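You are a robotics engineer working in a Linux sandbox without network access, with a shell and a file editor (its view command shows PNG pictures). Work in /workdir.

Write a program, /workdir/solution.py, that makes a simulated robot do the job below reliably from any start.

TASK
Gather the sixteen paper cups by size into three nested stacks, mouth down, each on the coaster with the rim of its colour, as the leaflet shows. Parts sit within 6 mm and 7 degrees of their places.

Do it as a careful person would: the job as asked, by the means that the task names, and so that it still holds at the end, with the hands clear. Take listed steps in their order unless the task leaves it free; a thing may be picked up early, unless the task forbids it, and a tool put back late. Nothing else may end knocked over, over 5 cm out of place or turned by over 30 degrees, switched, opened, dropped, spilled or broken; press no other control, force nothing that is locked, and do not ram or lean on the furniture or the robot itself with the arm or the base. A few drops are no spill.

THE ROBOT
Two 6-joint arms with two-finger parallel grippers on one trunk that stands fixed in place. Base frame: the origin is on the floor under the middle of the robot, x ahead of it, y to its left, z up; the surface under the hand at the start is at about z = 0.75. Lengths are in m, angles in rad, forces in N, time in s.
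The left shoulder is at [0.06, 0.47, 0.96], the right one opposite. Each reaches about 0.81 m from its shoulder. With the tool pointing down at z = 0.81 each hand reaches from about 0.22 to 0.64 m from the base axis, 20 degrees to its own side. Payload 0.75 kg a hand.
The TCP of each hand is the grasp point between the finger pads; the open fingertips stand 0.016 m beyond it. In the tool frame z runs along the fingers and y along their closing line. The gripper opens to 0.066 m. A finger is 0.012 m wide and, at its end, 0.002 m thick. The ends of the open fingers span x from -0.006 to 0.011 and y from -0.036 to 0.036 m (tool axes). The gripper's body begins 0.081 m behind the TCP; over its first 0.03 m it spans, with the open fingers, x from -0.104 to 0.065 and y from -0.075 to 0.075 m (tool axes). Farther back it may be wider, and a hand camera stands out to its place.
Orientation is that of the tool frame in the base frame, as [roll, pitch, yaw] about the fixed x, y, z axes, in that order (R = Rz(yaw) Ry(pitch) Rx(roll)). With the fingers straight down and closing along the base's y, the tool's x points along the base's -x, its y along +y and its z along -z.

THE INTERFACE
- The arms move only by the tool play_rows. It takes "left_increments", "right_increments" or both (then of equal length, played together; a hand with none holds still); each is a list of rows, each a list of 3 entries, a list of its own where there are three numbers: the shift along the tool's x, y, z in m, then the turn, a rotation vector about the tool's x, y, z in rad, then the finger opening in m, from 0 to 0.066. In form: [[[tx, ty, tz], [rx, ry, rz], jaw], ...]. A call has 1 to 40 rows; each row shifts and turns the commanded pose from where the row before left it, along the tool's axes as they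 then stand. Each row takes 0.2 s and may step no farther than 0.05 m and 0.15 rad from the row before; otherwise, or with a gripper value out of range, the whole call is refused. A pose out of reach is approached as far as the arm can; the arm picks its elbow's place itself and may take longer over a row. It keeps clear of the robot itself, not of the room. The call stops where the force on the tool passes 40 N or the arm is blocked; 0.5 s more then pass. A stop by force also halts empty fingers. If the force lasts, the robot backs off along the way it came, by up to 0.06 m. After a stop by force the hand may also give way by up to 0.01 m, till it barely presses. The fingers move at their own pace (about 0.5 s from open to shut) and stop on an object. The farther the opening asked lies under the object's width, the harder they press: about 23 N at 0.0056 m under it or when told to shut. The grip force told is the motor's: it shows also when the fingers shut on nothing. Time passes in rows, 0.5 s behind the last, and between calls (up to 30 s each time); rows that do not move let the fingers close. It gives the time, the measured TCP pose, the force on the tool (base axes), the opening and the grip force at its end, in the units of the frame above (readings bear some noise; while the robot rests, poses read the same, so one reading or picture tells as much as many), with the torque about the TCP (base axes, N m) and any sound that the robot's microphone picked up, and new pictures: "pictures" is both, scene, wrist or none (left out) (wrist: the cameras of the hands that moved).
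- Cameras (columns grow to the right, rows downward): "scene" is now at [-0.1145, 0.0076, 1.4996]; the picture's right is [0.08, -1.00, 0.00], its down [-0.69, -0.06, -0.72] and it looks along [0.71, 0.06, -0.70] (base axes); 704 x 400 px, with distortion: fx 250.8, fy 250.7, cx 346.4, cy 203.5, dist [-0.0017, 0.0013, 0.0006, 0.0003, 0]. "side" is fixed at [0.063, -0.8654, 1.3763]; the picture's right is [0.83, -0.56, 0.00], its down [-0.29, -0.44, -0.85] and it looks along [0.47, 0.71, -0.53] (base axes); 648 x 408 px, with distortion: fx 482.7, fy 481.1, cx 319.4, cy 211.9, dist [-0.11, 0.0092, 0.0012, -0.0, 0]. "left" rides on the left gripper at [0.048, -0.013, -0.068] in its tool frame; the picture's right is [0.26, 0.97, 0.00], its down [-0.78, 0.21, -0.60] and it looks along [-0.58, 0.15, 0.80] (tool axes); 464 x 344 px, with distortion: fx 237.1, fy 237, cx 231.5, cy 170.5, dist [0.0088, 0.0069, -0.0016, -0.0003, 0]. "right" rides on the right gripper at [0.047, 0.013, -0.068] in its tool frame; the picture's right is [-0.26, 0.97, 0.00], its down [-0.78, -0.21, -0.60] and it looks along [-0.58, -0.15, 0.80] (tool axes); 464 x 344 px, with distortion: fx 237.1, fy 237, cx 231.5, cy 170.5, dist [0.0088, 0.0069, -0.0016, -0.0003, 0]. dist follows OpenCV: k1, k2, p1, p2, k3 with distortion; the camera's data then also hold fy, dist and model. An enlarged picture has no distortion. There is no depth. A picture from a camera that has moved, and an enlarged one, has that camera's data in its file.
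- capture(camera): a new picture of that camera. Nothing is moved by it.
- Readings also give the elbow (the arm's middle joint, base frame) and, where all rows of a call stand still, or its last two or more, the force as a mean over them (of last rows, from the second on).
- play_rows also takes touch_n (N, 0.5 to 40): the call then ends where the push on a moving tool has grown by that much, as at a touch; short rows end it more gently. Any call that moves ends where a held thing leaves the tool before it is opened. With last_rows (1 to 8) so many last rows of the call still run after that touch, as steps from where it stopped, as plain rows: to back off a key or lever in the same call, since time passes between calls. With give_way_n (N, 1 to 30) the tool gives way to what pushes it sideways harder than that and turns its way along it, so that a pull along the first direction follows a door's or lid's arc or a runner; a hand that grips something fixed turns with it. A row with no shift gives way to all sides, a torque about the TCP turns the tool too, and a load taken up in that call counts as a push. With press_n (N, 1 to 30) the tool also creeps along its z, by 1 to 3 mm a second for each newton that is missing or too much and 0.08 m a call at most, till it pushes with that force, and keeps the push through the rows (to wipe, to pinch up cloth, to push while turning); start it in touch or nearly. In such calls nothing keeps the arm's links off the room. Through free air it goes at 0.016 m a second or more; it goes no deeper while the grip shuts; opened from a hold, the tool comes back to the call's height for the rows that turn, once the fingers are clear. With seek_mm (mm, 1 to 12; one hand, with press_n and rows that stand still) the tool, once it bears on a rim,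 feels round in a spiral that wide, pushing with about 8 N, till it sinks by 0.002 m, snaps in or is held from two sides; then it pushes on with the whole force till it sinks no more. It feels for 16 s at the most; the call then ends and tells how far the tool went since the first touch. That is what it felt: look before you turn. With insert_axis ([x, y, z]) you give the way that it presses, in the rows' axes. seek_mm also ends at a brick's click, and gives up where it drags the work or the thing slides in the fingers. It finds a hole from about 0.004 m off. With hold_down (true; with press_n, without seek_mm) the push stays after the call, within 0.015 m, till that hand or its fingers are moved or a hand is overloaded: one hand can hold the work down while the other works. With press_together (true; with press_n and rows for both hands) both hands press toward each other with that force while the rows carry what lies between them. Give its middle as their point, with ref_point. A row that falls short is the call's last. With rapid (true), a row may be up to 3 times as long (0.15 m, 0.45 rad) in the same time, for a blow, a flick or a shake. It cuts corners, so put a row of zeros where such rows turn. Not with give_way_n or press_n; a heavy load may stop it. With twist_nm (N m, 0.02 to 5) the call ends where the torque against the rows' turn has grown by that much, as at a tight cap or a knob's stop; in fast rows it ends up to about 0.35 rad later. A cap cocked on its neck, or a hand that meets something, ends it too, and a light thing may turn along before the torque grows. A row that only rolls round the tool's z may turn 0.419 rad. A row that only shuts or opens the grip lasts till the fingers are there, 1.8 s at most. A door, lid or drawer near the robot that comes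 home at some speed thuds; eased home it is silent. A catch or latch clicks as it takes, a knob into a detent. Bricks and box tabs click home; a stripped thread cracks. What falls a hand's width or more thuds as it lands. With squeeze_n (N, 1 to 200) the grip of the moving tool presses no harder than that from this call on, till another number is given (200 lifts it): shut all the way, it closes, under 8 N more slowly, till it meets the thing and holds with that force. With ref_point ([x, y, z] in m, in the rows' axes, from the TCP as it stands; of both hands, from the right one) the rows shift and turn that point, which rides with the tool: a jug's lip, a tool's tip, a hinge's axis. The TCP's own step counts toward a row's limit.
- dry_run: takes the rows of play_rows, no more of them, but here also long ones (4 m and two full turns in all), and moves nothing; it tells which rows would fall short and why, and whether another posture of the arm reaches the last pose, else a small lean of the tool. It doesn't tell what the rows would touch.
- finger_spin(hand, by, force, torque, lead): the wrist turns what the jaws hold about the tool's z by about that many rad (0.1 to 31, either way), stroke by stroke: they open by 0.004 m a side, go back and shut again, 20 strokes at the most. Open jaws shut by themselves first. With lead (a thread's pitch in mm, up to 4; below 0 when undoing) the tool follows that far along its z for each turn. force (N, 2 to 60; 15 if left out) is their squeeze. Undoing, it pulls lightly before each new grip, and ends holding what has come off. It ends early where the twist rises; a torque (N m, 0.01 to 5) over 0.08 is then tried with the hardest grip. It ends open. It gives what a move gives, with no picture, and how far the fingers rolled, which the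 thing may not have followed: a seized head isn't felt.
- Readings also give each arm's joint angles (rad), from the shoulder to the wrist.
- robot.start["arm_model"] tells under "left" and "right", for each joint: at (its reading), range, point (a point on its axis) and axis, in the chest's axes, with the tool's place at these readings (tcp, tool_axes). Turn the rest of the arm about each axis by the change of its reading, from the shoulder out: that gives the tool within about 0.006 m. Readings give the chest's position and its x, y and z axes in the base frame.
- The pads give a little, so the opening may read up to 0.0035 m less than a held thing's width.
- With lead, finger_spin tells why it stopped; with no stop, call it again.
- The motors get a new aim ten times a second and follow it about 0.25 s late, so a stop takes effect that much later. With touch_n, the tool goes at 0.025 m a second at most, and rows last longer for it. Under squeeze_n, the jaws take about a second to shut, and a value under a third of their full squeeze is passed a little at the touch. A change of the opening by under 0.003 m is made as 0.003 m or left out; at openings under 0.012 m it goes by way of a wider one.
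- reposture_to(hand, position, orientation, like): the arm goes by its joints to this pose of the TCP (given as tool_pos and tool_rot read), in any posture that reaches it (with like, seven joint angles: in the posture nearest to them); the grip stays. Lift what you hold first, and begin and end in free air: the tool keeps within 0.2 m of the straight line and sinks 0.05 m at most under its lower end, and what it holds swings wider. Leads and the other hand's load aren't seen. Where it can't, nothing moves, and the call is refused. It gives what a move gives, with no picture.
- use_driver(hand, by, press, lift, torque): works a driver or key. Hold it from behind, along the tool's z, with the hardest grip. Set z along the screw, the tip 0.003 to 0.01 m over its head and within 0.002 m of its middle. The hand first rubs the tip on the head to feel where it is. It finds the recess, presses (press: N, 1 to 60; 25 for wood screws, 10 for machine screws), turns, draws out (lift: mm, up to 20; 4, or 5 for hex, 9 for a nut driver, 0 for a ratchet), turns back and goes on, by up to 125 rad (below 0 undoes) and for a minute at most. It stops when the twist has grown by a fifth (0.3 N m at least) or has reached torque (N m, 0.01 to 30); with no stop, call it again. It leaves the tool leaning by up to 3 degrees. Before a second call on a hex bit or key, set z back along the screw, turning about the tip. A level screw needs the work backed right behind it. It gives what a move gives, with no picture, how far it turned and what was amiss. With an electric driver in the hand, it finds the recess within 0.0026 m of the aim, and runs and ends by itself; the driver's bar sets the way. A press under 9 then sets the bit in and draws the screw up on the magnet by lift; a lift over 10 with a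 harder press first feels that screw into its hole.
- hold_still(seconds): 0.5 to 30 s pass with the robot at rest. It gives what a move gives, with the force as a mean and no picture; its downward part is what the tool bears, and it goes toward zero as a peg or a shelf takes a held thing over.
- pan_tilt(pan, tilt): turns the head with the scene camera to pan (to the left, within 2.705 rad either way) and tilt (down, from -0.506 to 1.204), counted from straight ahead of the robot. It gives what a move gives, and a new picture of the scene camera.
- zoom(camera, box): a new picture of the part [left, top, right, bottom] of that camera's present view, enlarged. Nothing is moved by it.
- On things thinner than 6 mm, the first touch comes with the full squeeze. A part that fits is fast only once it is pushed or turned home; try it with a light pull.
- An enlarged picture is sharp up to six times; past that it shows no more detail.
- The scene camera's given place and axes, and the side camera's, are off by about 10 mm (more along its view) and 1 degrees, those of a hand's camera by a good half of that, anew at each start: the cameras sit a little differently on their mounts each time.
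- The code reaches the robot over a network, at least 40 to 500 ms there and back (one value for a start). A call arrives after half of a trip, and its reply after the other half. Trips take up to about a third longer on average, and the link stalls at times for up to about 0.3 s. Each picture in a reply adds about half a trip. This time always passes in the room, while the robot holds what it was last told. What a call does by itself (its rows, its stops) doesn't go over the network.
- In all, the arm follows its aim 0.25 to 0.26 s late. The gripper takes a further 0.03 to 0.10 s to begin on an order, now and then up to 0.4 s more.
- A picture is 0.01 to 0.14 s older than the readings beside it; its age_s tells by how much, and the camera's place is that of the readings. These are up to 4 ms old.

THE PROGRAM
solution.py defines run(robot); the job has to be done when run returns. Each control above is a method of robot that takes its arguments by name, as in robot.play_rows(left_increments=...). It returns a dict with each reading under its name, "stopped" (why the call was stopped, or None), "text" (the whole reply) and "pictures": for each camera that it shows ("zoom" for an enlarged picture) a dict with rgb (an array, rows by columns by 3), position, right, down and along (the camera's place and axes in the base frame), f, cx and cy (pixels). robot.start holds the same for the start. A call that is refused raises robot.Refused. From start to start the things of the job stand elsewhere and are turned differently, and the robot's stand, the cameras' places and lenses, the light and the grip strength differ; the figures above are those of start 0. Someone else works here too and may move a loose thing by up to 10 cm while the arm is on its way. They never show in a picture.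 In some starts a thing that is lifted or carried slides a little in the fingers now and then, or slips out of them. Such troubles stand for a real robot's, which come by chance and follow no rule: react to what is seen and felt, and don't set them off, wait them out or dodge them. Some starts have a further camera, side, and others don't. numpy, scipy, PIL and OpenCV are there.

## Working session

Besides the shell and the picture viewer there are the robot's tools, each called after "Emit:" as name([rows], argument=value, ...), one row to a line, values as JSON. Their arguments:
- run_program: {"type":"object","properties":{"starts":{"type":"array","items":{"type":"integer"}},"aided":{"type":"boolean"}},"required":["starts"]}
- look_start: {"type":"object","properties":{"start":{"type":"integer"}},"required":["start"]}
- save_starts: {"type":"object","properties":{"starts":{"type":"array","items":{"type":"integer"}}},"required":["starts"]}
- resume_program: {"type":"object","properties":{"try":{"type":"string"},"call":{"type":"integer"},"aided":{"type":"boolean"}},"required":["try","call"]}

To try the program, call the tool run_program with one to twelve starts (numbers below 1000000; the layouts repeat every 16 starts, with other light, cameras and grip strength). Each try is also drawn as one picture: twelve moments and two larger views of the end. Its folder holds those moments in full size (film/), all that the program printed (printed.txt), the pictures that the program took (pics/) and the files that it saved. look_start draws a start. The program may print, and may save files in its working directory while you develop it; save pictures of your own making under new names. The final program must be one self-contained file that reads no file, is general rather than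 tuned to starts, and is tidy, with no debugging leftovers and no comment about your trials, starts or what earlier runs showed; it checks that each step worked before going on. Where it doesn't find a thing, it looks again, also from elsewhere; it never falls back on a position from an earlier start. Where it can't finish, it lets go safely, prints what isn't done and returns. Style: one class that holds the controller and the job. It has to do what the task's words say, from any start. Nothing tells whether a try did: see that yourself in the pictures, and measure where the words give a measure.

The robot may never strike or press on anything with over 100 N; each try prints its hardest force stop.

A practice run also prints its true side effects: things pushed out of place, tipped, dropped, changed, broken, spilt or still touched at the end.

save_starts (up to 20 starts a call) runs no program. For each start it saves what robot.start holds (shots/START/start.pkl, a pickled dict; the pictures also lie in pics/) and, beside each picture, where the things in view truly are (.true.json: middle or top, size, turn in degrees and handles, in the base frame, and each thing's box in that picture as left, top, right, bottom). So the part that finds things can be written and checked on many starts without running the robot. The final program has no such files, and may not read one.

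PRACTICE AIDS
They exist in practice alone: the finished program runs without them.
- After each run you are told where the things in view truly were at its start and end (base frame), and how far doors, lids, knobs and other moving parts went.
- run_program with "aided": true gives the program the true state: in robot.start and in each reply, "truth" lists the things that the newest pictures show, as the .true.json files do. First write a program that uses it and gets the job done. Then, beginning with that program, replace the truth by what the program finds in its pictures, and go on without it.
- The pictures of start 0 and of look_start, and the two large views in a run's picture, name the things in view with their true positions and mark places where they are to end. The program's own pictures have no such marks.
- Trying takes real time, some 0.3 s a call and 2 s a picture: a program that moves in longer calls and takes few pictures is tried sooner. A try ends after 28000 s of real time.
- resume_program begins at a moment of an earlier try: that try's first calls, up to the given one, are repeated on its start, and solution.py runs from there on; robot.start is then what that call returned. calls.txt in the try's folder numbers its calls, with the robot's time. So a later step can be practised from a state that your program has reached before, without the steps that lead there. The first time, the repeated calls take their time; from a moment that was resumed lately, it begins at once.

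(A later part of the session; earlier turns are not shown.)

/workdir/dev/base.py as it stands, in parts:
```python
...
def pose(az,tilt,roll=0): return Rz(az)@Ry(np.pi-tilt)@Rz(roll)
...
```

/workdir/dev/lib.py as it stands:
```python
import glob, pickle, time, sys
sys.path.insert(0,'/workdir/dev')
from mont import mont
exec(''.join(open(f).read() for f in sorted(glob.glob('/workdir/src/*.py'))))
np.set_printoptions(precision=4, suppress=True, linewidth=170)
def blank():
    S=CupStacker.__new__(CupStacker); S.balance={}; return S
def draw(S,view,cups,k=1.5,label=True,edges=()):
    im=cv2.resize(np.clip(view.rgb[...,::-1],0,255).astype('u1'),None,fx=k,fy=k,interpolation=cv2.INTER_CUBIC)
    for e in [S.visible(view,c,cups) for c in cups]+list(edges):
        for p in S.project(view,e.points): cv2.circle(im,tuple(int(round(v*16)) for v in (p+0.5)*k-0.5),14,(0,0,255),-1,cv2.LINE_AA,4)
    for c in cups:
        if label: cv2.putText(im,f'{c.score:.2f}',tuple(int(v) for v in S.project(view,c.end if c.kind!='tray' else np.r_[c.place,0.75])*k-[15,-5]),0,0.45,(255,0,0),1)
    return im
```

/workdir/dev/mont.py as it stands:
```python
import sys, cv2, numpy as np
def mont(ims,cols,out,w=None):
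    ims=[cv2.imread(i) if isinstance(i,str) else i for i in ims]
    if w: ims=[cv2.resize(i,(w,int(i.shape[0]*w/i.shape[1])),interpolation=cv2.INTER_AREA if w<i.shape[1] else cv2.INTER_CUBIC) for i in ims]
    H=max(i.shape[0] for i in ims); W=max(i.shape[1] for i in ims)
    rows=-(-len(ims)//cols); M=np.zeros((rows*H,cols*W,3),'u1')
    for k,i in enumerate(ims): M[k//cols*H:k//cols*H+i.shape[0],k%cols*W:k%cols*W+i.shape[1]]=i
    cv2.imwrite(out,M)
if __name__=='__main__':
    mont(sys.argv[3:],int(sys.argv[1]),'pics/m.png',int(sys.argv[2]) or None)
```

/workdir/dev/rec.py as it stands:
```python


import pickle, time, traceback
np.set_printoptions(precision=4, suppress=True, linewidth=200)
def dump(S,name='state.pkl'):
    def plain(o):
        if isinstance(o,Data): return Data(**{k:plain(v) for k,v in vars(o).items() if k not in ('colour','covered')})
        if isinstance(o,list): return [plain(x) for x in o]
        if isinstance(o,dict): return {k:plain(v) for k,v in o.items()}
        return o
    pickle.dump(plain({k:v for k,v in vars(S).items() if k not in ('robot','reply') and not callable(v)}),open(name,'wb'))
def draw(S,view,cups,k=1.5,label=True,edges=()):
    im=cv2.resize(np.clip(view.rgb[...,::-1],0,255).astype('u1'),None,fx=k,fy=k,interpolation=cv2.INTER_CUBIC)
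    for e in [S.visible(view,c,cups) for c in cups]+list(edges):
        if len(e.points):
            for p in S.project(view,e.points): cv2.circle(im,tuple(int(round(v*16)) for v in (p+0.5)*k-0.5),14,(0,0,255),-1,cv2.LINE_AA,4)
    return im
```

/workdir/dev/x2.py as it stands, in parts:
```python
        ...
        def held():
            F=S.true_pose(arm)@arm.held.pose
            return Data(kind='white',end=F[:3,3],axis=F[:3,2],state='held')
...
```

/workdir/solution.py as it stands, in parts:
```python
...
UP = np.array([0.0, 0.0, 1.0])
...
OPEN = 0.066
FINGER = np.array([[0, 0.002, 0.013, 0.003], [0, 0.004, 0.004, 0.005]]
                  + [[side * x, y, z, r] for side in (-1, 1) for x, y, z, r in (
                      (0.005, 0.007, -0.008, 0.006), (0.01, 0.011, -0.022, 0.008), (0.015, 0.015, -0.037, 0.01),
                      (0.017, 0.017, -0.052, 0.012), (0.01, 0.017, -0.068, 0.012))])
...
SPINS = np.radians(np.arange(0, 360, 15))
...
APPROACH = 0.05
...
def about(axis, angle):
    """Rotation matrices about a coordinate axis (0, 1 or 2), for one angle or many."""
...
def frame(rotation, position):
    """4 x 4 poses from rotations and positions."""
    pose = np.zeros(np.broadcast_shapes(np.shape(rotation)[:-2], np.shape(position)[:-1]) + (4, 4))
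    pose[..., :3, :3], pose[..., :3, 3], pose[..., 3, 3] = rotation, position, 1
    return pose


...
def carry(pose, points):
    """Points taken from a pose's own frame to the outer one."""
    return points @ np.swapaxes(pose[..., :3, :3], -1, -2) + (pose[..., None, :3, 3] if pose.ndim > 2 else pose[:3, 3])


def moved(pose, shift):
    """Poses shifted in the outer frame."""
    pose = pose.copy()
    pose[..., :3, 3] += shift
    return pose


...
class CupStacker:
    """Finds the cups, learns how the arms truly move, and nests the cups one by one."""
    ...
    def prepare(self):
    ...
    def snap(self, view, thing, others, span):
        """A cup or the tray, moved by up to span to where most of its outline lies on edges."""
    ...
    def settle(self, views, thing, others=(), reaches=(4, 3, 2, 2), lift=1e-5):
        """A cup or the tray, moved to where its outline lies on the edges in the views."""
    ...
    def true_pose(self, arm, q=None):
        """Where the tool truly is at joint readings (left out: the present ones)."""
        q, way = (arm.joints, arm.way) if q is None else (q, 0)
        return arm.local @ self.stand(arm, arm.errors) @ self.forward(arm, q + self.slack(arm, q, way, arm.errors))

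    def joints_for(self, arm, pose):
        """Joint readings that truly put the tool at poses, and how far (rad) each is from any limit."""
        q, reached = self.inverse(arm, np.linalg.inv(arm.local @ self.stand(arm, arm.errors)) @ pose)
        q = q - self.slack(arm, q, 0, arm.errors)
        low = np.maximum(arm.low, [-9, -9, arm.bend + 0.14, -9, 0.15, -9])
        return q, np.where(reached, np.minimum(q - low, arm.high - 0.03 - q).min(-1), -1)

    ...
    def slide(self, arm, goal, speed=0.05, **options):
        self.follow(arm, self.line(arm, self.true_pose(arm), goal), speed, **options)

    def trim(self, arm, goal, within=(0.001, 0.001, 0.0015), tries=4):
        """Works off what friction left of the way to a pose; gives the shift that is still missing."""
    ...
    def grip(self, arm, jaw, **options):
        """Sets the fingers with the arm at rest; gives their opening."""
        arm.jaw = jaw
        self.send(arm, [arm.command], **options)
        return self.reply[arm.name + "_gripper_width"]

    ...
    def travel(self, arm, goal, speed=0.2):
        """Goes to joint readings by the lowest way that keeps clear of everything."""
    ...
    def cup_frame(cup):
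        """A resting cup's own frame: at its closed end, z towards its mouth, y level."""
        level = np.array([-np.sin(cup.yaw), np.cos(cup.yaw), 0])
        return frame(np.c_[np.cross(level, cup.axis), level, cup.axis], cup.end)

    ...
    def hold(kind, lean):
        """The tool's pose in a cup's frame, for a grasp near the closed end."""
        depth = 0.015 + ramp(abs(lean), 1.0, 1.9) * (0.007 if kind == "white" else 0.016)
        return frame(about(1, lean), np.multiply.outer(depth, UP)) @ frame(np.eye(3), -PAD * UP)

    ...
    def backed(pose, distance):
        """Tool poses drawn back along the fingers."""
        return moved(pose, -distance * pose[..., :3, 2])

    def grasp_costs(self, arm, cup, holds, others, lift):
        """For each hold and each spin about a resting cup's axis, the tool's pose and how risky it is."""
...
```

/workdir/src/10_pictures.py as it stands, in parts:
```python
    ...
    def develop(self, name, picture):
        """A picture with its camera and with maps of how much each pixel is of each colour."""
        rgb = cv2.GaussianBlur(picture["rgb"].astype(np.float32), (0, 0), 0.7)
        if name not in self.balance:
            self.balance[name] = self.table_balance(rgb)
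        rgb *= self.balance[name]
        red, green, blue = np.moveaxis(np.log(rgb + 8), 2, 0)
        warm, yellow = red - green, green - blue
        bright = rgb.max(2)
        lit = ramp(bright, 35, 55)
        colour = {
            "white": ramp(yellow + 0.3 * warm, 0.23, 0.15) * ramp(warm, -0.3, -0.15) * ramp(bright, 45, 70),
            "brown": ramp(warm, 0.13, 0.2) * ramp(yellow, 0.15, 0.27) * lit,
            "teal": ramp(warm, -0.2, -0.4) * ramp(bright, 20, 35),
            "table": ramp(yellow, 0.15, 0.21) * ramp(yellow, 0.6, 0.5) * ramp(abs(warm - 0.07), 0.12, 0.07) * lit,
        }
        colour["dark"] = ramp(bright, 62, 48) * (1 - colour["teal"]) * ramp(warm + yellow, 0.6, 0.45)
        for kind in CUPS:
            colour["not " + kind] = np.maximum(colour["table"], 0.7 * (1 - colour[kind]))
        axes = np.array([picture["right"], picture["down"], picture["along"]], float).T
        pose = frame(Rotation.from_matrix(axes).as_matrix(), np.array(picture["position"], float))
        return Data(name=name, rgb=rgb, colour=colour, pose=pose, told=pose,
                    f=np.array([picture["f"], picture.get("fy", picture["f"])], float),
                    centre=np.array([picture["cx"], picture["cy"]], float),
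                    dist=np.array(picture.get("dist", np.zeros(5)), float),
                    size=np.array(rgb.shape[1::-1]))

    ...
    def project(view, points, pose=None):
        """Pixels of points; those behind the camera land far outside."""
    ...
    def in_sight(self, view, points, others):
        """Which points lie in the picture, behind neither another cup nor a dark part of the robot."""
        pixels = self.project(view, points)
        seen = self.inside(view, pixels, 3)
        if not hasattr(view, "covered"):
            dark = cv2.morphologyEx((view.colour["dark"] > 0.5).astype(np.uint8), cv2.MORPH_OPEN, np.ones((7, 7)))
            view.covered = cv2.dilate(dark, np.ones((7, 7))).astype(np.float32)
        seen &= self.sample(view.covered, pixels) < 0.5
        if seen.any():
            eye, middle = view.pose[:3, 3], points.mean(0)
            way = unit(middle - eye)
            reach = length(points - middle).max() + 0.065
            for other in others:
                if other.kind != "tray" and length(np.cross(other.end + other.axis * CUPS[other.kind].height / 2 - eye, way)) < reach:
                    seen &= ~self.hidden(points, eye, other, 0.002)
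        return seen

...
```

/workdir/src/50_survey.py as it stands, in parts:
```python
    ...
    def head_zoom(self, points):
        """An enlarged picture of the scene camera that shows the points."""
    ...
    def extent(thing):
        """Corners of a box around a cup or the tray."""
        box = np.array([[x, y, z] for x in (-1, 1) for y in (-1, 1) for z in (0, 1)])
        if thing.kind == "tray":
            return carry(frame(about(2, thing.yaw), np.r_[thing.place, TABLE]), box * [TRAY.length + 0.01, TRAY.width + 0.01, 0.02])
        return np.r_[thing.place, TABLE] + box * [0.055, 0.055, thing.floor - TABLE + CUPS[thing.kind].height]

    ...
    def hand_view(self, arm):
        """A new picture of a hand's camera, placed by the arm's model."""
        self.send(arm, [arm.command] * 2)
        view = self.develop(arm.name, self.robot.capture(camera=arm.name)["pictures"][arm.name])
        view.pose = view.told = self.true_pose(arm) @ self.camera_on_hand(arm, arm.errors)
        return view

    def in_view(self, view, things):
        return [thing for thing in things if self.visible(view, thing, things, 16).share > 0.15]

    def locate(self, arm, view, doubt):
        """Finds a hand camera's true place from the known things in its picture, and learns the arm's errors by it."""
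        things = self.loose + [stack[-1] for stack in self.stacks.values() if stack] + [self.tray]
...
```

Emit:
run_program(starts=[0,1])

```text
start 0: the program ran to its end; ended at 640 s after 276 calls; force stops 0; side effects: none; picture: runs/009_start0/film.png
truly, at the start (base frame, m): 
truly, at the end (base frame, m): coaster board middle [0.483, -0.125, 0.756], turned -90.0 degrees; large paper cup middle [0.324, 0.185, 0.796], turned -99.0 degrees; large paper cup middle [0.331, -0.416, 0.796], turned -44.0 degrees; large paper cup middle [0.343, -0.155, 0.783], turned 46.0 degrees; large paper cup middle [0.468, 0.102, 0.796], turned 51.0 degrees; large paper cup middle [0.639, -0.356, 0.796], turned 96.0 degrees; large paper cup middle [0.625, -0.058, 0.796], turned 165.0 degrees; medium paper cup middle [0.312, 0.077, 0.789], turned -83.0 degrees; medium paper cup middle [0.479, -0.357, 0.789], turned -27.0 degrees; medium paper cup middle [0.604, 0.184, 0.789], turned 2.0 degrees; medium paper cup middle [0.647, -0.202, 0.78], turned -135.0 degrees; medium paper cup middle [0.503, -0.486, 0.789], turned -4.0 degrees; small paper cup middle [0.374, -0.04, 0.78], turned -86.0 degrees; small paper cup middle [0.312, -0.279, 0.78], turned -42.0 degrees; small paper cup middle [0.452, 0.199, 0.78], turned 4.0 degrees; small paper cup middle [0.597, 0.082, 0.776], turned 127.0 degrees
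3  1.  -5.2] [30.1  0. ]
   closed fit 0.69 w 0.0559 3.7 [ 6.9  1.3 -5.2] [32.7 -0.2]
   lifted fit 0.62 w 0.0547 4.3 [ 8.7  2.6 -6.6] [38.7 -0.4]
   wait0 fit 0.73 w 0.0547 4.8 [ 7.5  2.9 -0.4] [40.9 -0.7]
   wait1 fit 0.75 w 0.0547 4.4 [ 7.6  3.  -0.6] [40.8 -0.9]
   moved fit 0.72 w 0.0547 4.9 [ 7.7  3.  -0.7] [40.8 -0.9]
brown 0 6 seen [ 0.1984  0.3769 -0.422 ] (0.8785943899792802, np.float64(1.0))
   exp [-1.1  0.3 -7.7] [ 0. -0.]
   closed fit 0.61 w 0.0502 4.4 [-2.8  0.6 -6.3] [-1.2  1.5]
   lifted fit 0.65 w 0.0502 4.0 [-3.8  0.6 -4.7] [0.9 1.1]
   wait0 fit 0.63 w 0.0502 4.8 [-3.7  0.7 -4.5] [1.6 1.2]
   wait1 fit 0.59 w 0.0502 4.9 [-3.5  0.9 -4.6] [2.3 1. ]
   moved fit 0.65 w 0.0502 4.9 [-3.5  0.8 -4.5] [2. 1.]
teal 0 10 seen [ 0.196  -0.0474 -0.7421] (0.8123895333638735, np.float64(0.7666666666666667))
   exp [-0.1  0.3 -7.6] [-0.  -0.1]
   closed fit 0.66 w 0.0441 8.3 [ 0.9  1.7 -8.6] [-0.4  1.4]
   lifted fit 0.69 w 0.0429 8.3 [ 1.   1.7 -8.9] [-0.9  2.2]
   wait0 fit 0.60 w 0.0429 8.5 [ 0.6  1.4 -8. ] [-0.7  2. ]
   wait1 fit 0.52 w 0.0429 8.3 [ 0.4  1.5 -7.6] [-0.5  1.7]
   moved fit 0.56 w 0.0429 8.7 [ 0.6  1.7 -8.1] [-0.5  1.7]
teal 15 15 seen [-0.738   0.6455 -1.7072] (0.6234199192456673, np.float64(0.9767441860465116))
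   exp [ 3.3 -1.3 -7.7] [14.9 -0.1]
   closed fit 0.40 w 0.0422 12.6 [ 3.5 -1.4 -8.1] [15.  -1.1]
   lifted fit 0.51 w 0.0418 11.9 [-0.5 -0.8  2.3] [13.5 -1.6]
   wait0 fit 0.53 w 0.0418 12.3 [-1.1 -0.5  2.9] [13.2 -1.9]
   wait1 fit 0.47 w 0.0418 12.0 [-1.2 -0.3  3.2] [13.2 -2.1]
   moved fit 0.52 w 0.0418 12.5 [-0.9 -0.5  2.9] [13.2 -2. ]
brown -45 10 seen [-0.2697 -1.9499 -0.2034] (0.9722222222222222, np.float64(0.8))
   exp [-10.9   1.3  -3.9] [-45.   0.]
   closed fit 0.71 w 0.0494 8.3 [-19.   -0.7   2.8] [-42.2   0.6]
   lifted fit 0.75 w 0.0483 8.7 [-20.6  -0.6   5.4] [-43.8   0.4]
   wait0 fit 0.71 w 0.0483 8.3 [-20.5  -0.6   5.2] [-43.7   0.4]
   wait1 fit 0.71 w 0.0483 8.6 [-20.6  -0.6   5.3] [-43.7   0.3]
   moved fit 0.70 w 0.0483 7.9 [-20.5  -0.6   5.3] [-43.7   0.3]
white 0 23 seen [ 0.0227  0.7794 -0.38  ] (0.8834231857880023, np.float64(0.8636363636363636))
   exp [-0.6 -0.6 -6.7] [-0.1  0. ]
   closed fit 0.47 w 0.0456 19.0 [-7.9 -1.8  8.8] [10.2  0.1]
   lifted fit 0.58 w 0.0456 19.2 [-10.6  -1.3  17.7] [ 6.  -0.2]
   wait0 fit 0.60 w 0.0456 19.2 [-10.9  -1.   18.7] [ 5.7 -0.5]
   wait1 fit 0.58 w 0.0456 19.4 [-10.8  -0.9  18.8] [ 5.7 -0.6]
   moved fit 0.60 w 0.0456 19.3 [-11.   -1.   19.2] [ 5.6 -0.6]

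start 1: the program ran to its end; ended at 668 s after 270 calls; force stops 0; side effects: none; picture: runs/009_start1/film.png
truly, at the start (base frame, m): 
truly, at the end (base frame, m): 
90558467, np.float64(1.0))
   exp [ 6.9  0.3 -0.3] [29.5 -0.1]
   closed fit 0.67 w 0.0551 4.4 [8.  2.2 0.4] [33.5 -0.3]
   lifted fit 0.56 w 0.0551 3.8 [ 8.6  2.3 -0.1] [34.1 -0.5]
   wait0 fit 0.60 w 0.0551 4.3 [ 8.3  2.4 -0.4] [31.5 -0.7]
   wait1 fit 0.58 w 0.0551 3.8 [ 8.1  2.3 -0.4] [30.4 -0.9]
   moved fit 0.59 w 0.0551 4.1 [ 8.3  2.5 -0.5] [31.6 -1.1]
brown 0 6 seen [-0.1163 -0.5061 -0.4872] (0.7840079097393601, np.float64(1.0))
   exp [-1.1  0.2 -7.6] [-0.1 -0. ]
   closed fit 0.64 w 0.0503 4.7 [-4.1  1.5 -4.5] [1.3 0.1]
   lifted fit 0.60 w 0.05 4.3 [-6.4  2.4  2.8] [-2.1 -0.6]
   wait0 fit 0.59 w 0.05 4.7 [-6.4  2.5  2.9] [-2.1 -0.7]
   wait1 fit 0.58 w 0.05 4.6 [-6.4  2.4  2.8] [-2.2 -0.7]
   moved fit 0.60 w 0.05 4.4 [-6.4  2.5  2.8] [-2.1 -0.8]
teal 0 10 seen [ 0.4193 -0.0581 -0.6019] (0.6640796580553102, np.float64(1.0))
   exp [-2.7  0.6 -8.1] [0.3 0. ]
   closed fit 0.53 w 0.0435 7.5 [-2.6  2.1 -9.3] [0.9 0.3]
   lifted fit 0.53 w 0.0432 8.0 [-8.9  2.9  4.2] [-2.1 -0.8]
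   wait0 fit 0.55 w 0.0432 7.6 [-8.5  3.   3.7] [-2.6 -0.6]
   wait1 fit 0.54 w 0.0432 8.3 [-8.6  2.9  3.8] [-2.5 -0.5]
   moved fit 0.54 w 0.0432 7.9 [-8.7  2.9  3.9] [-2.6 -0.4]
teal 15 15 seen [-0.6662  0.2896 -1.272 ] (0.6959547675283332, np.float64(1.0))
   exp [ 3.4 -0.1 -7.6] [14.9  0. ]
   closed fit 0.47 w 0.0411 13.4 [ 2.9  0.5 -7.7] [15.   0.2]
   lifted fit 0.49 w 0.0411 13.5 [ 2.1  1.  -4.3] [14.7  0.6]
   wait0 fit 0.45 w 0.0411 13.6 [ 1.4  0.3 -2.3] [14.5  0.7]
   wait1 fit 0.45 w 0.0411 12.8 [ 0.  -1.   1.2] [14.2  0.8]
   moved fit 0.43 w 0.0411 13.6 [-0.6 -1.7  2.2] [14.1  1. ]
brown -45 10 seen [-0.267  -0.1274 -0.4329] (0.9696969696969697, np.float64(0.7333333333333333))
   exp [-10.9   0.   -3.9] [-44.8  -0.1]
   closed fit 0.86 w 0.0493 7.1 [-19.3  -1.8   5.4] [-43.8  -0.3]
   lifted fit 0.81 w 0.049 8.0 [-19.5  -1.9   5.4] [-43.5  -0.2]
   wait0 fit 0.80 w 0.049 8.1 [-19.5  -1.9   5.5] [-43.6  -0.3]
   wait1 fit 0.80 w 0.049 7.7 [-19.5  -1.8   5.4] [-43.6  -0.3]
   moved fit 0.80 w 0.049 8.0 [-19.5  -1.8   5.4] [-43.6  -0.3]
white 0 23 seen [ 0.2622  0.7168 -0.0591] (0.8751543220623249, np.float64(0.9651162790697675))
   exp [ 0.3  0.  -7.6] [-0.1  0.1]
   closed fit 0.39 w 0.0486 17.9 [-2.8  0.6 -2.6] [0.9 0.3]
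   lifted fit 0.35 w 0.0476 17.9 [-2.6  1.1 -2.9] [0.3 0.8]
   wait0 fit 0.46 w 0.0476 17.5 [-3.9 -1.  11.4] [-2.6  2.4]
   wait1 fit 0.64 w 0.0476 17.7 [-7.7 -4.7 24.9] [-4.2  2.7]
   moved fit 0.67 w 0.0476 18.1 [-7.8 -4.9 25.6] [-4.3  2.9]
```

```bash
cd /workdir; head -c 2500 runs/009_start0/printed.txt; echo; head -12 runs/009_start1/printed.txt; python3 dev/mont.py 4 464 runs/009_start0/h{1,2,3,4,5,6,7}_{closed,moved}.png runs/009_start0/done7.png runs/009_start0/done5.png
```

```text
white -30 3 seen [ 0.4876 -0.235  -0.3383] (0.8065867389538912, np.float64(0.75))
   exp [-9.4 -0.6 -6.2] [-29.8   0.1]
   closed fit 0.65 w 0.0578 2.0 [-13.1   1.   -3.1] [-28.4   0.1]
   lifted fit 0.72 w 0.0578 2.2 [-12.8   1.   -3.5] [-27.7   0.2]
   wait0 fit 0.66 w 0.0578 2.0 [-12.7   1.1  -3.6] [-27.7   0.2]
   wait1 fit 0.70 w 0.0578 2.2 [-12.8   1.1  -3.5] [-27.7   0.2]
   moved fit 0.67 w 0.0578 2.2 [-12.6   1.1  -3.6] [-27.9   0.2]
white 30 6 seen [-0.3974  0.8161 -1.7327] (0.86732103802887, np.float64(0.8536585365853658))
   exp [ 7.3  1.  -5.2] [30.1  0. ]
   closed fit 0.69 w 0.0559 3.7 [ 6.9  1.3 -5.2] [32.7 -0.2]
   lifted fit 0.62 w 0.0547 4.3 [ 8.7  2.6 -6.6] [38.7 -0.4]
   wait0 fit 0.73 w 0.0547 4.8 [ 7.5  2.9 -0.4] [40.9 -0.7]
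   wait1 fit 0.75 w 0.0547 4.4 [ 7.6  3.  -0.6] [40.8 -0.9]
   moved fit 0.72 w 0.0547 4.9 [ 7.7  3.  -0.7] [40.8 -0.9]
brown 0 6 seen [ 0.1984  0.3769 -0.422 ] (0.8785943899792802, np.float64(1.0))
   exp [-1.1  0.3 -7.7] [ 0. -0.]
   closed fit 0.61 w 0.0502 4.4 [-2.8  0.6 -6.3] [-1.2  1.5]
   lifted fit 0.65 w 0.0502 4.0 [-3.8  0.6 -4.7] [0.9 1.1]
   wait0 fit 0.63 w 0.0502 4.8 [-3.7  0.7 -4.5] [1.6 1.2]
   wait1 fit 0.59 w 0.0502 4.9 [-3.5  0.9 -4.6] [2.3 1. ]
   moved fit 0.65 w 0.0502 4.9 [-3.5  0.8 -4.5] [2. 1.]
teal 0 10 seen [ 0.196  -0.0474 -0.7421] (0.8123895333638735, np.float64(0.7666666666666667))
   exp [-0.1  0.3 -7.6] [-0.  -0.1]
   closed fit 0.66 w 0.0441 8.3 [ 0.9  1.7 -8.6] [-0.4  1.4]
   lifted fit 0.69 w 0.0429 8.3 [ 1.   1.7 -8.9] [-0.9  2.2]
   wait0 fit 0.60 w 0.0429 8.5 [ 0.6  1.4 -8. ] [-0.7  2. ]
   wait1 fit 0.52 w 0.0429 8.3 [ 0.4  1.5 -7.6] [-0.5  1.7]
   moved fit 0.56 w 0.0429 8.7 [ 0.6  1.7 -8.1] [-0.5  1.7]
teal 15 15 seen [-0.738   0.6455 -1.7072] (0.6234199192456673, np.float64(0.9767441860465116))
   exp [ 3.3 -1.3 -7.7] [14.9 -0.1]
   closed fit 0.40 w 0.0422 12.6 [ 3.5 -1.4 -8.1] [15.  -1.1]
   lifted fit 0.51 w 0.0418 11.9 [-0.5 -0.8  2.3] [13.5 -1.6]
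   wait0 fit 0.53 w 0.0418 12.3 [-1.1 -0.5  2.9] [13.2 -1.9]
   wait1 fit 0.47 w 0.0418 12.0 [-1.2 -0.3  3.2] [13.2 -2.1]
   moved fit 0.52 w 0.0418 12.5 [-0.9 -0.5  2.9] [13.2 -2. ]
brown -45 10 seen [-0.2697 -1.9499 -0.2034] (0.9722222222222222, np.float64(0.8))
   exp [-10.9   1.3  -3.9] [-45.   0.]
   closed fit 0.71 w 0.0494 8.3 [-19.   -0.7   2.8] [-42.2   0.6]
   lifted fit 0.75 w 0.0483 8.7 [-20.6  -0.6   5.4] [-43.8   0.4]
   wait0 fit 0.71 w 0.0483 8.3 [-20.5  -0.6   5.2] [-43.7   0.4]
   wait1 fit 0.71 w 0.0483 8.
white -30 3 seen [0.34   0.5504 0.3448] (0.7690313309970973, np.float64(0.7840909090909091))
   exp [-6.7  0.4 -4.8] [-29.8  -0. ]
   closed fit 0.55 w 0.0564 2.5 [-9.4  1.4 -0.8] [-28.9  -0.5]
   lifted fit 0.64 w 0.0564 2.3 [-9.7  1.6 -0.7] [-28.3  -0.1]
   wait0 fit 0.63 w 0.0564 2.3 [-9.5  1.6 -1.1] [-28.1   0. ]
   wait1 fit 0.63 w 0.0564 2.8 [-9.5  1.6 -1.1] [-28.  -0.]
   moved fit 0.63 w 0.0564 2.8 [-9.6  1.6 -0.7] [-28.4  -0. ]
white 30 6 seen [ 0.2227 -0.8157 -2.2716] (0.8022833190558467, np.float64(1.0))
   exp [ 6.9  0.3 -0.3] [29.5 -0.1]
   closed fit 0.67 w 0.0551 4.4 [8.  2.2 0.4] [33.5 -0.3]
   lifted fit 0.56 w 0.0551 3.8 [ 8.6  2.3 -0.1] [34.1 -0.5]
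   wait0 fit 0.60 w 0.0551 4.3 [ 8.3  2.4 -0.4] [31.5 -0.7]
```

View /workdir/pics/m.png

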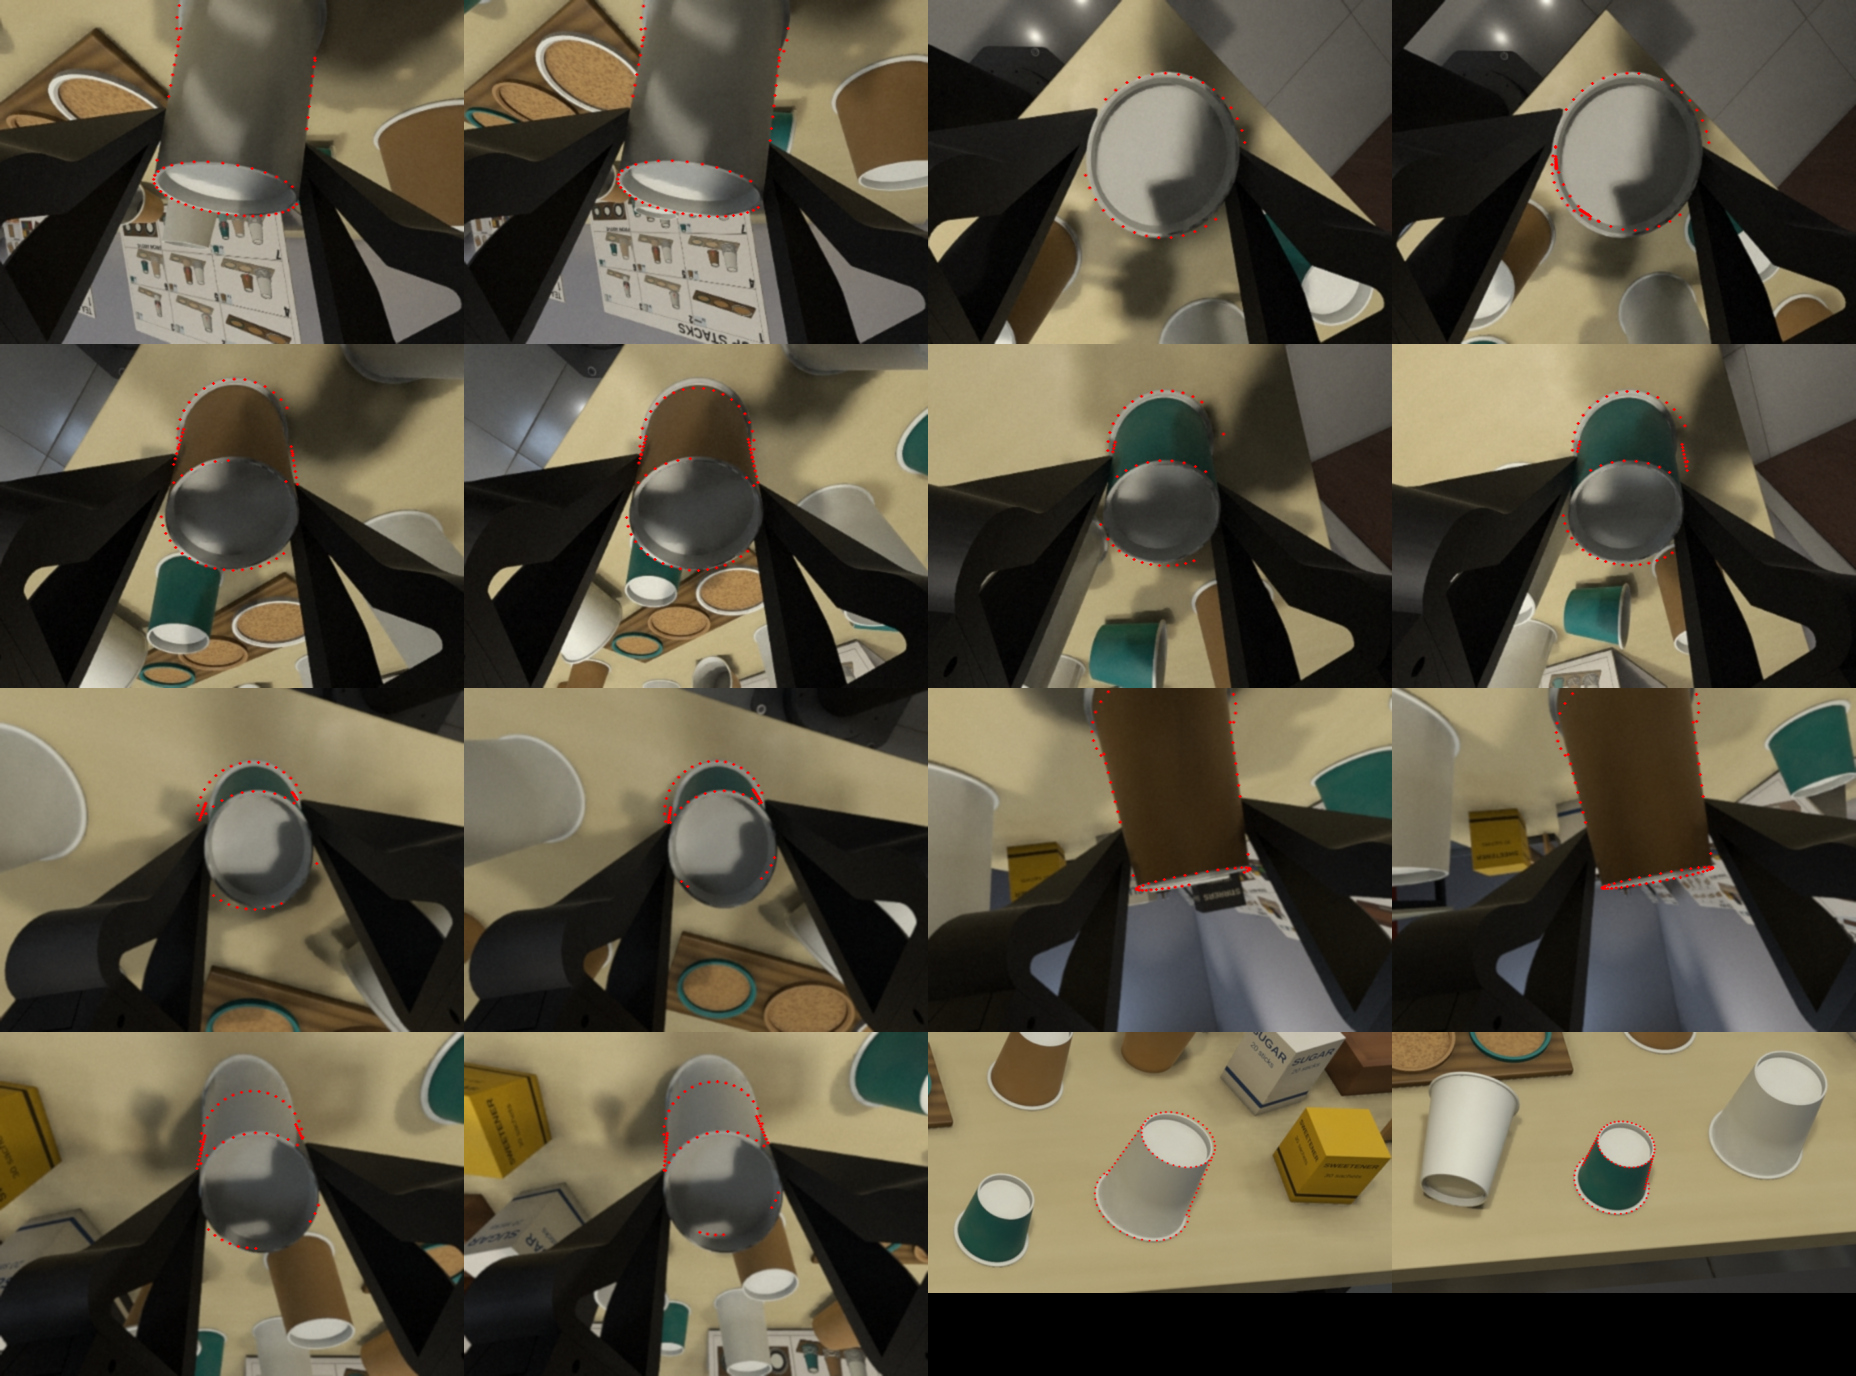

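```bash
cd /workdir && python3 - <<'EOF'
p='src/10_pictures.py'; s=open(p).read()
s=s.replace('''        if not hasattr(view, "covered"):
            dark = cv2.morphologyEx((view.colour["dark"] > 0.5).astype(np.uint8), cv2.MORPH_OPEN, np.ones((7, 7)))
            view.covered = cv2.dilate(dark, np.ones((7, 7))).astype(np.float32)
''','')
s=s.replace('''        return Data(name=name, rgb=rgb, colour=colour, pose=pose, told=pose,''','''        black = colour["dark"] > 0.5 if name == "scene" else bright < 20
        covered = cv2.dilate(cv2.morphologyEx(black.astype(np.float32), cv2.MORPH_OPEN, np.ones((7, 7))), np.ones((7, 7)))
        return Data(name=name, rgb=rgb, colour=colour, covered=covered, pose=pose, told=pose,''')
open(p,'w').write(s)
p='src/50_survey.py'; s=open(p).read()
s=s.replace('''arm.errors)
        return view
''','''arm.errors)
        corners = np.vstack([FINGER[:, :3] + FINGER[:, 3:] * way for way in np.vstack([np.eye(3), -np.eye(3)])])
        corners = corners[corners[:, 2] > -0.055] + [0, self.reply[arm.name + "_gripper_width"] / 2, 0]
        for side in (-1, 1):
            pixels = self.project(view, carry(self.true_pose(arm), corners * [1, side, 1]))
            cv2.fillConvexPoly(view.covered, cv2.convexHull(pixels.round().astype(np.int32)), 1)
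        return view
''')
open(p,'w').write(s)
EOF
cat > dev/x4.py <<'EOF'
def run(robot):
    S=CupStacker(robot); t=time.time()
    S.prepare()
    n=0; log=[]
    for arm,kind,lean in [(0,'white',-30),(0,'white',15),(0,'brown',0),(0,'teal',0),(1,'teal',15),(1,'brown',-45),(1,'white',0),(1,'white',45),(1,'teal',-30),(0,'brown',45)]:
        arm=S.arms[arm]
        best=None; n+=1
        holds=S.hold(kind,np.radians([lean]))
        for c in S.loose:
            if c.kind!=kind or c.state!='down': continue
            others=[o for o in S.loose if o is not c]
            P,C=S.grasp_costs(arm,c,holds,others,0.06)
            if best is None or C.min()<best[0]: best=(C.min(),c,C[0].argmin())
        if not np.isfinite(best[0]): print('none',kind,lean); continue
        _,c,s1=best
        H=holds[0]
        G=S.cup_frame(c)@frame(about(2,SPINS[s1]),np.zeros(3))@H
        S.travel(arm,S.joints_for(arm,S.backed(G,APPROACH))[0])
        v=S.hand_view(arm)
        c2=S.settle([v],S.snap(v,c,S.loose,0.008),[o for o in S.loose if o is not c],lift=0.003)
        def rec(tag,v,**k):
            z=S.head_zoom(S.extent(c2))
            log.append(Data(n=n,tag=tag,kind=kind,lean=lean,view=Data(**{k:x for k,x in vars(v).items() if k!='colour'}),head=Data(**{k:x for k,x in vars(z).items() if k!='colour'}),tool=S.true_pose(arm),cup=c2,w=S.reply[arm.name+'_gripper_width'],f=S.reply[arm.name+'_gripper_force'],held=arm.held and arm.held.pose,hand=arm.name,**k))
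        rec('pre',v)
        G=S.cup_frame(c2)@frame(about(2,SPINS[s1]),np.zeros(3))@H
        S.slide(arm,S.backed(G,0.025)); S.trim(arm,S.backed(G,0.025))
        S.slide(arm,G,0.03); S.trim(arm,G)
        rec('at',S.hand_view(arm))
        for sq in (2,3,5):
            w=S.grip(arm,0,squeeze_n=sq)
            rec(f'sq{sq}',S.hand_view(arm))
            if sq==3:
                arm.held=Data(kind=kind,pose=np.linalg.inv(S.true_pose(arm))@S.cup_frame(c2))
                G=S.true_pose(arm)
                S.slide(arm,moved(G,0.04*UP)); rec('lifted',S.hand_view(arm))
                S.slide(arm,moved(G,0.002*UP)); arm.held=None
        print(kind,lean,[(l.tag,l.w,l.f) for l in log[-4:]])
        S.grip(arm,OPEN); arm.held=None
        S.slide(arm,S.backed(S.true_pose(arm),APPROACH))
        S.travel(arm,arm.rest)
        z=S.head_zoom(S.extent(c)); t2=S.settle([z],S.snap(z,c,S.loose,0.01),[o for o in S.loose if o is not c])
        S.loose=[t2 if o is c else o for o in S.loose]
    for l in log:
        for v in (l.view,l.head): v.rgb=np.clip(v.rgb+0.5,0,255).astype('u1'); v.covered=v.covered.astype('u1')
    pickle.dump(log,open('log.pkl','wb'))
EOF
cat src/*.py dev/rec.py dev/x4.py > solution.py
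```

```text
(no output)
```

Emit:
run_program(starts=[2,3])

```text
start 2: the program ran to its end; ended at 558 s after 396 calls; force stops 0; side effects: none; picture: runs/010_start2/film.png
truly, at the start (base frame, m): 
truly, at the end (base frame, m): 
white -30 [('sq2', 0.0578, 1.5), ('sq3', 0.0578, 1.2), ('lifted', 0.0578, 1.8), ('sq5', 0.0566, 2.6)]
white 15 [('sq2', 0.0559, 2.8), ('sq3', 0.0562, 3.7), ('lifted', 0.0562, 3.5), ('sq5', 0.0562, 3.7)]
brown 0 [('sq2', 0.0533, 1.7), ('sq3', 0.0518, 2.8), ('lifted', 0.0521, 2.7), ('sq5', 0.0521, 3.1)]
teal 0 [('sq2', 0.0461, 4.0), ('sq3', 0.0461, 3.7), ('lifted', 0.0461, 3.9), ('sq5', 0.0461, 3.8)]
teal 15 [('sq2', 0.0463, 4.1), ('sq3', 0.0463, 3.4), ('lifted', 0.0463, 3.8), ('sq5', 0.0463, 4.3)]
brown -45 [('sq2', 0.0506, 4.7), ('sq3', 0.0506, 4.8), ('lifted', 0.0506, 4.5), ('sq5', 0.0506, 4.2)]
white 0 [('sq2', 0.0571, 2.6), ('sq3', 0.0571, 2.4), ('lifted', 0.0574, 2.0), ('sq5', 0.0574, 2.5)]
white 45 [('sq2', 0.0576, 1.5), ('sq3', 0.0571, 1.9), ('lifted', 0.0571, 1.6), ('sq5', 0.0559, 2.5)]
teal -30 [('sq2', 0.0468, 4.1), ('sq3', 0.0468, 3.9), ('lifted', 0.0468, 4.1), ('sq5', 0.0468, 4.5)]
brown 45 [('sq2', 0.0518, 1.7), ('sq3', 0.0518, 2.3), ('lifted', 0.0518, 2.5), ('sq5', 0.0497, 4.0)]

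start 3: the program ran to its end; ended at 550 s after 402 calls; force stops 0; side effects: none; picture: runs/010_start3/film.png
truly, at the start (base frame, m): 
truly, at the end (base frame, m): 
white -30 [('sq2', 0.0576, 1.9), ('sq3', 0.0576, 2.3), ('lifted', 0.0576, 1.6), ('sq5', 0.0568, 2.5)]
white 15 [('sq2', 0.0556, 1.9), ('sq3', 0.0556, 4.2), ('lifted', 0.056, 3.8), ('sq5', 0.056, 4.0)]
brown 0 [('sq2', 0.0532, 1.5), ('sq3', 0.0528, 2.0), ('lifted', 0.0528, 1.6), ('sq5', 0.052, 2.6)]
teal 0 [('sq2', 0.0456, 4.4), ('sq3', 0.046, 3.9), ('lifted', 0.046, 5.0), ('sq5', 0.046, 4.6)]
teal 15 [('sq2', 0.0484, 0.9), ('sq3', 0.0452, 4.5), ('lifted', 0.0452, 5.0), ('sq5', 0.0452, 4.7)]
brown -45 [('sq2', 0.0516, 2.5), ('sq3', 0.0516, 3.0), ('lifted', 0.0516, 3.4), ('sq5', 0.0516, 2.9)]
white 0 [('sq2', 0.0556, 3.5), ('sq3', 0.0556, 3.3), ('lifted', 0.0556, 3.6), ('sq5', 0.0556, 3.3)]
white 45 [('sq2', 0.0544, 3.3), ('sq3', 0.0544, 3.7), ('lifted', 0.0544, 3.9), ('sq5', 0.0544, 4.4)]
teal -30 [('sq2', 0.0488, 1.5), ('sq3', 0.0464, 1.5), ('lifted', 0.0008, 0.2), ('sq5', 0.0008, 0.1)]
brown 45 [('sq2', 0.0516, 2.5), ('sq3', 0.0516, 2.7), ('lifted', 0.0516, 2.1), ('sq5', 0.0508, 3.0)]
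```

```bash
cd /workdir && cat > dev/t10.py <<'EOF'
exec(open('/workdir/dev/lib.py').read())
S=blank()
def redo(v):
    S.balance[v.name]=np.ones(3,'f4')
    p=dict(rgb=v.rgb,right=v.pose[:3,0],down=v.pose[:3,1],along=v.pose[:3,2],position=v.pose[:3,3],f=v.f[0],fy=v.f[1],cx=v.centre[0],cy=v.centre[1],dist=v.dist)
    w=S.develop(v.name,p); w.rgb=v.rgb.astype('f4'); w.covered=v.covered.astype('f4'); return w
def load(f):
    log=pickle.load(open(f,'rb'))
    return log
if __name__=='__main__' and len(sys.argv)>1:
    log=load('runs/010_start3/log.pkl')
    ims=[]
    for l in log:
        if l.n==9:
            v=redo(l.view); v.rgb=v.rgb+v.covered[...,None]*[0,0,40]; ims.append(draw(S,v,[l.cup],1,False))
    ims+=[draw(S,redo(l.head),[l.cup],1,False) for l in log if l.n==9]
    mont(ims,6,'pics/m.png',330)
EOF
python3 dev/t10.py 1; grep -n "" runs/010_start3/calls.txt | sed -n 345,360p
```

```text
345:345 474.7 s play_rows
346:346 474.9 s capture
347:347 475.3 s zoom
348:348 481.2 s play_rows
349:349 482.9 s play_rows
350:350 483.1 s capture
351:351 483.5 s zoom
352:352 484.6 s play_rows
353:353 485.7 s play_rows
354:354 485.9 s capture
355:355 486.3 s zoom
356:356 488.9 s play_rows
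357:357 490.1 s play_rows
358:358 490.3 s capture
359:359 490.7 s zoom
360:360 493.0 s play_rows
```

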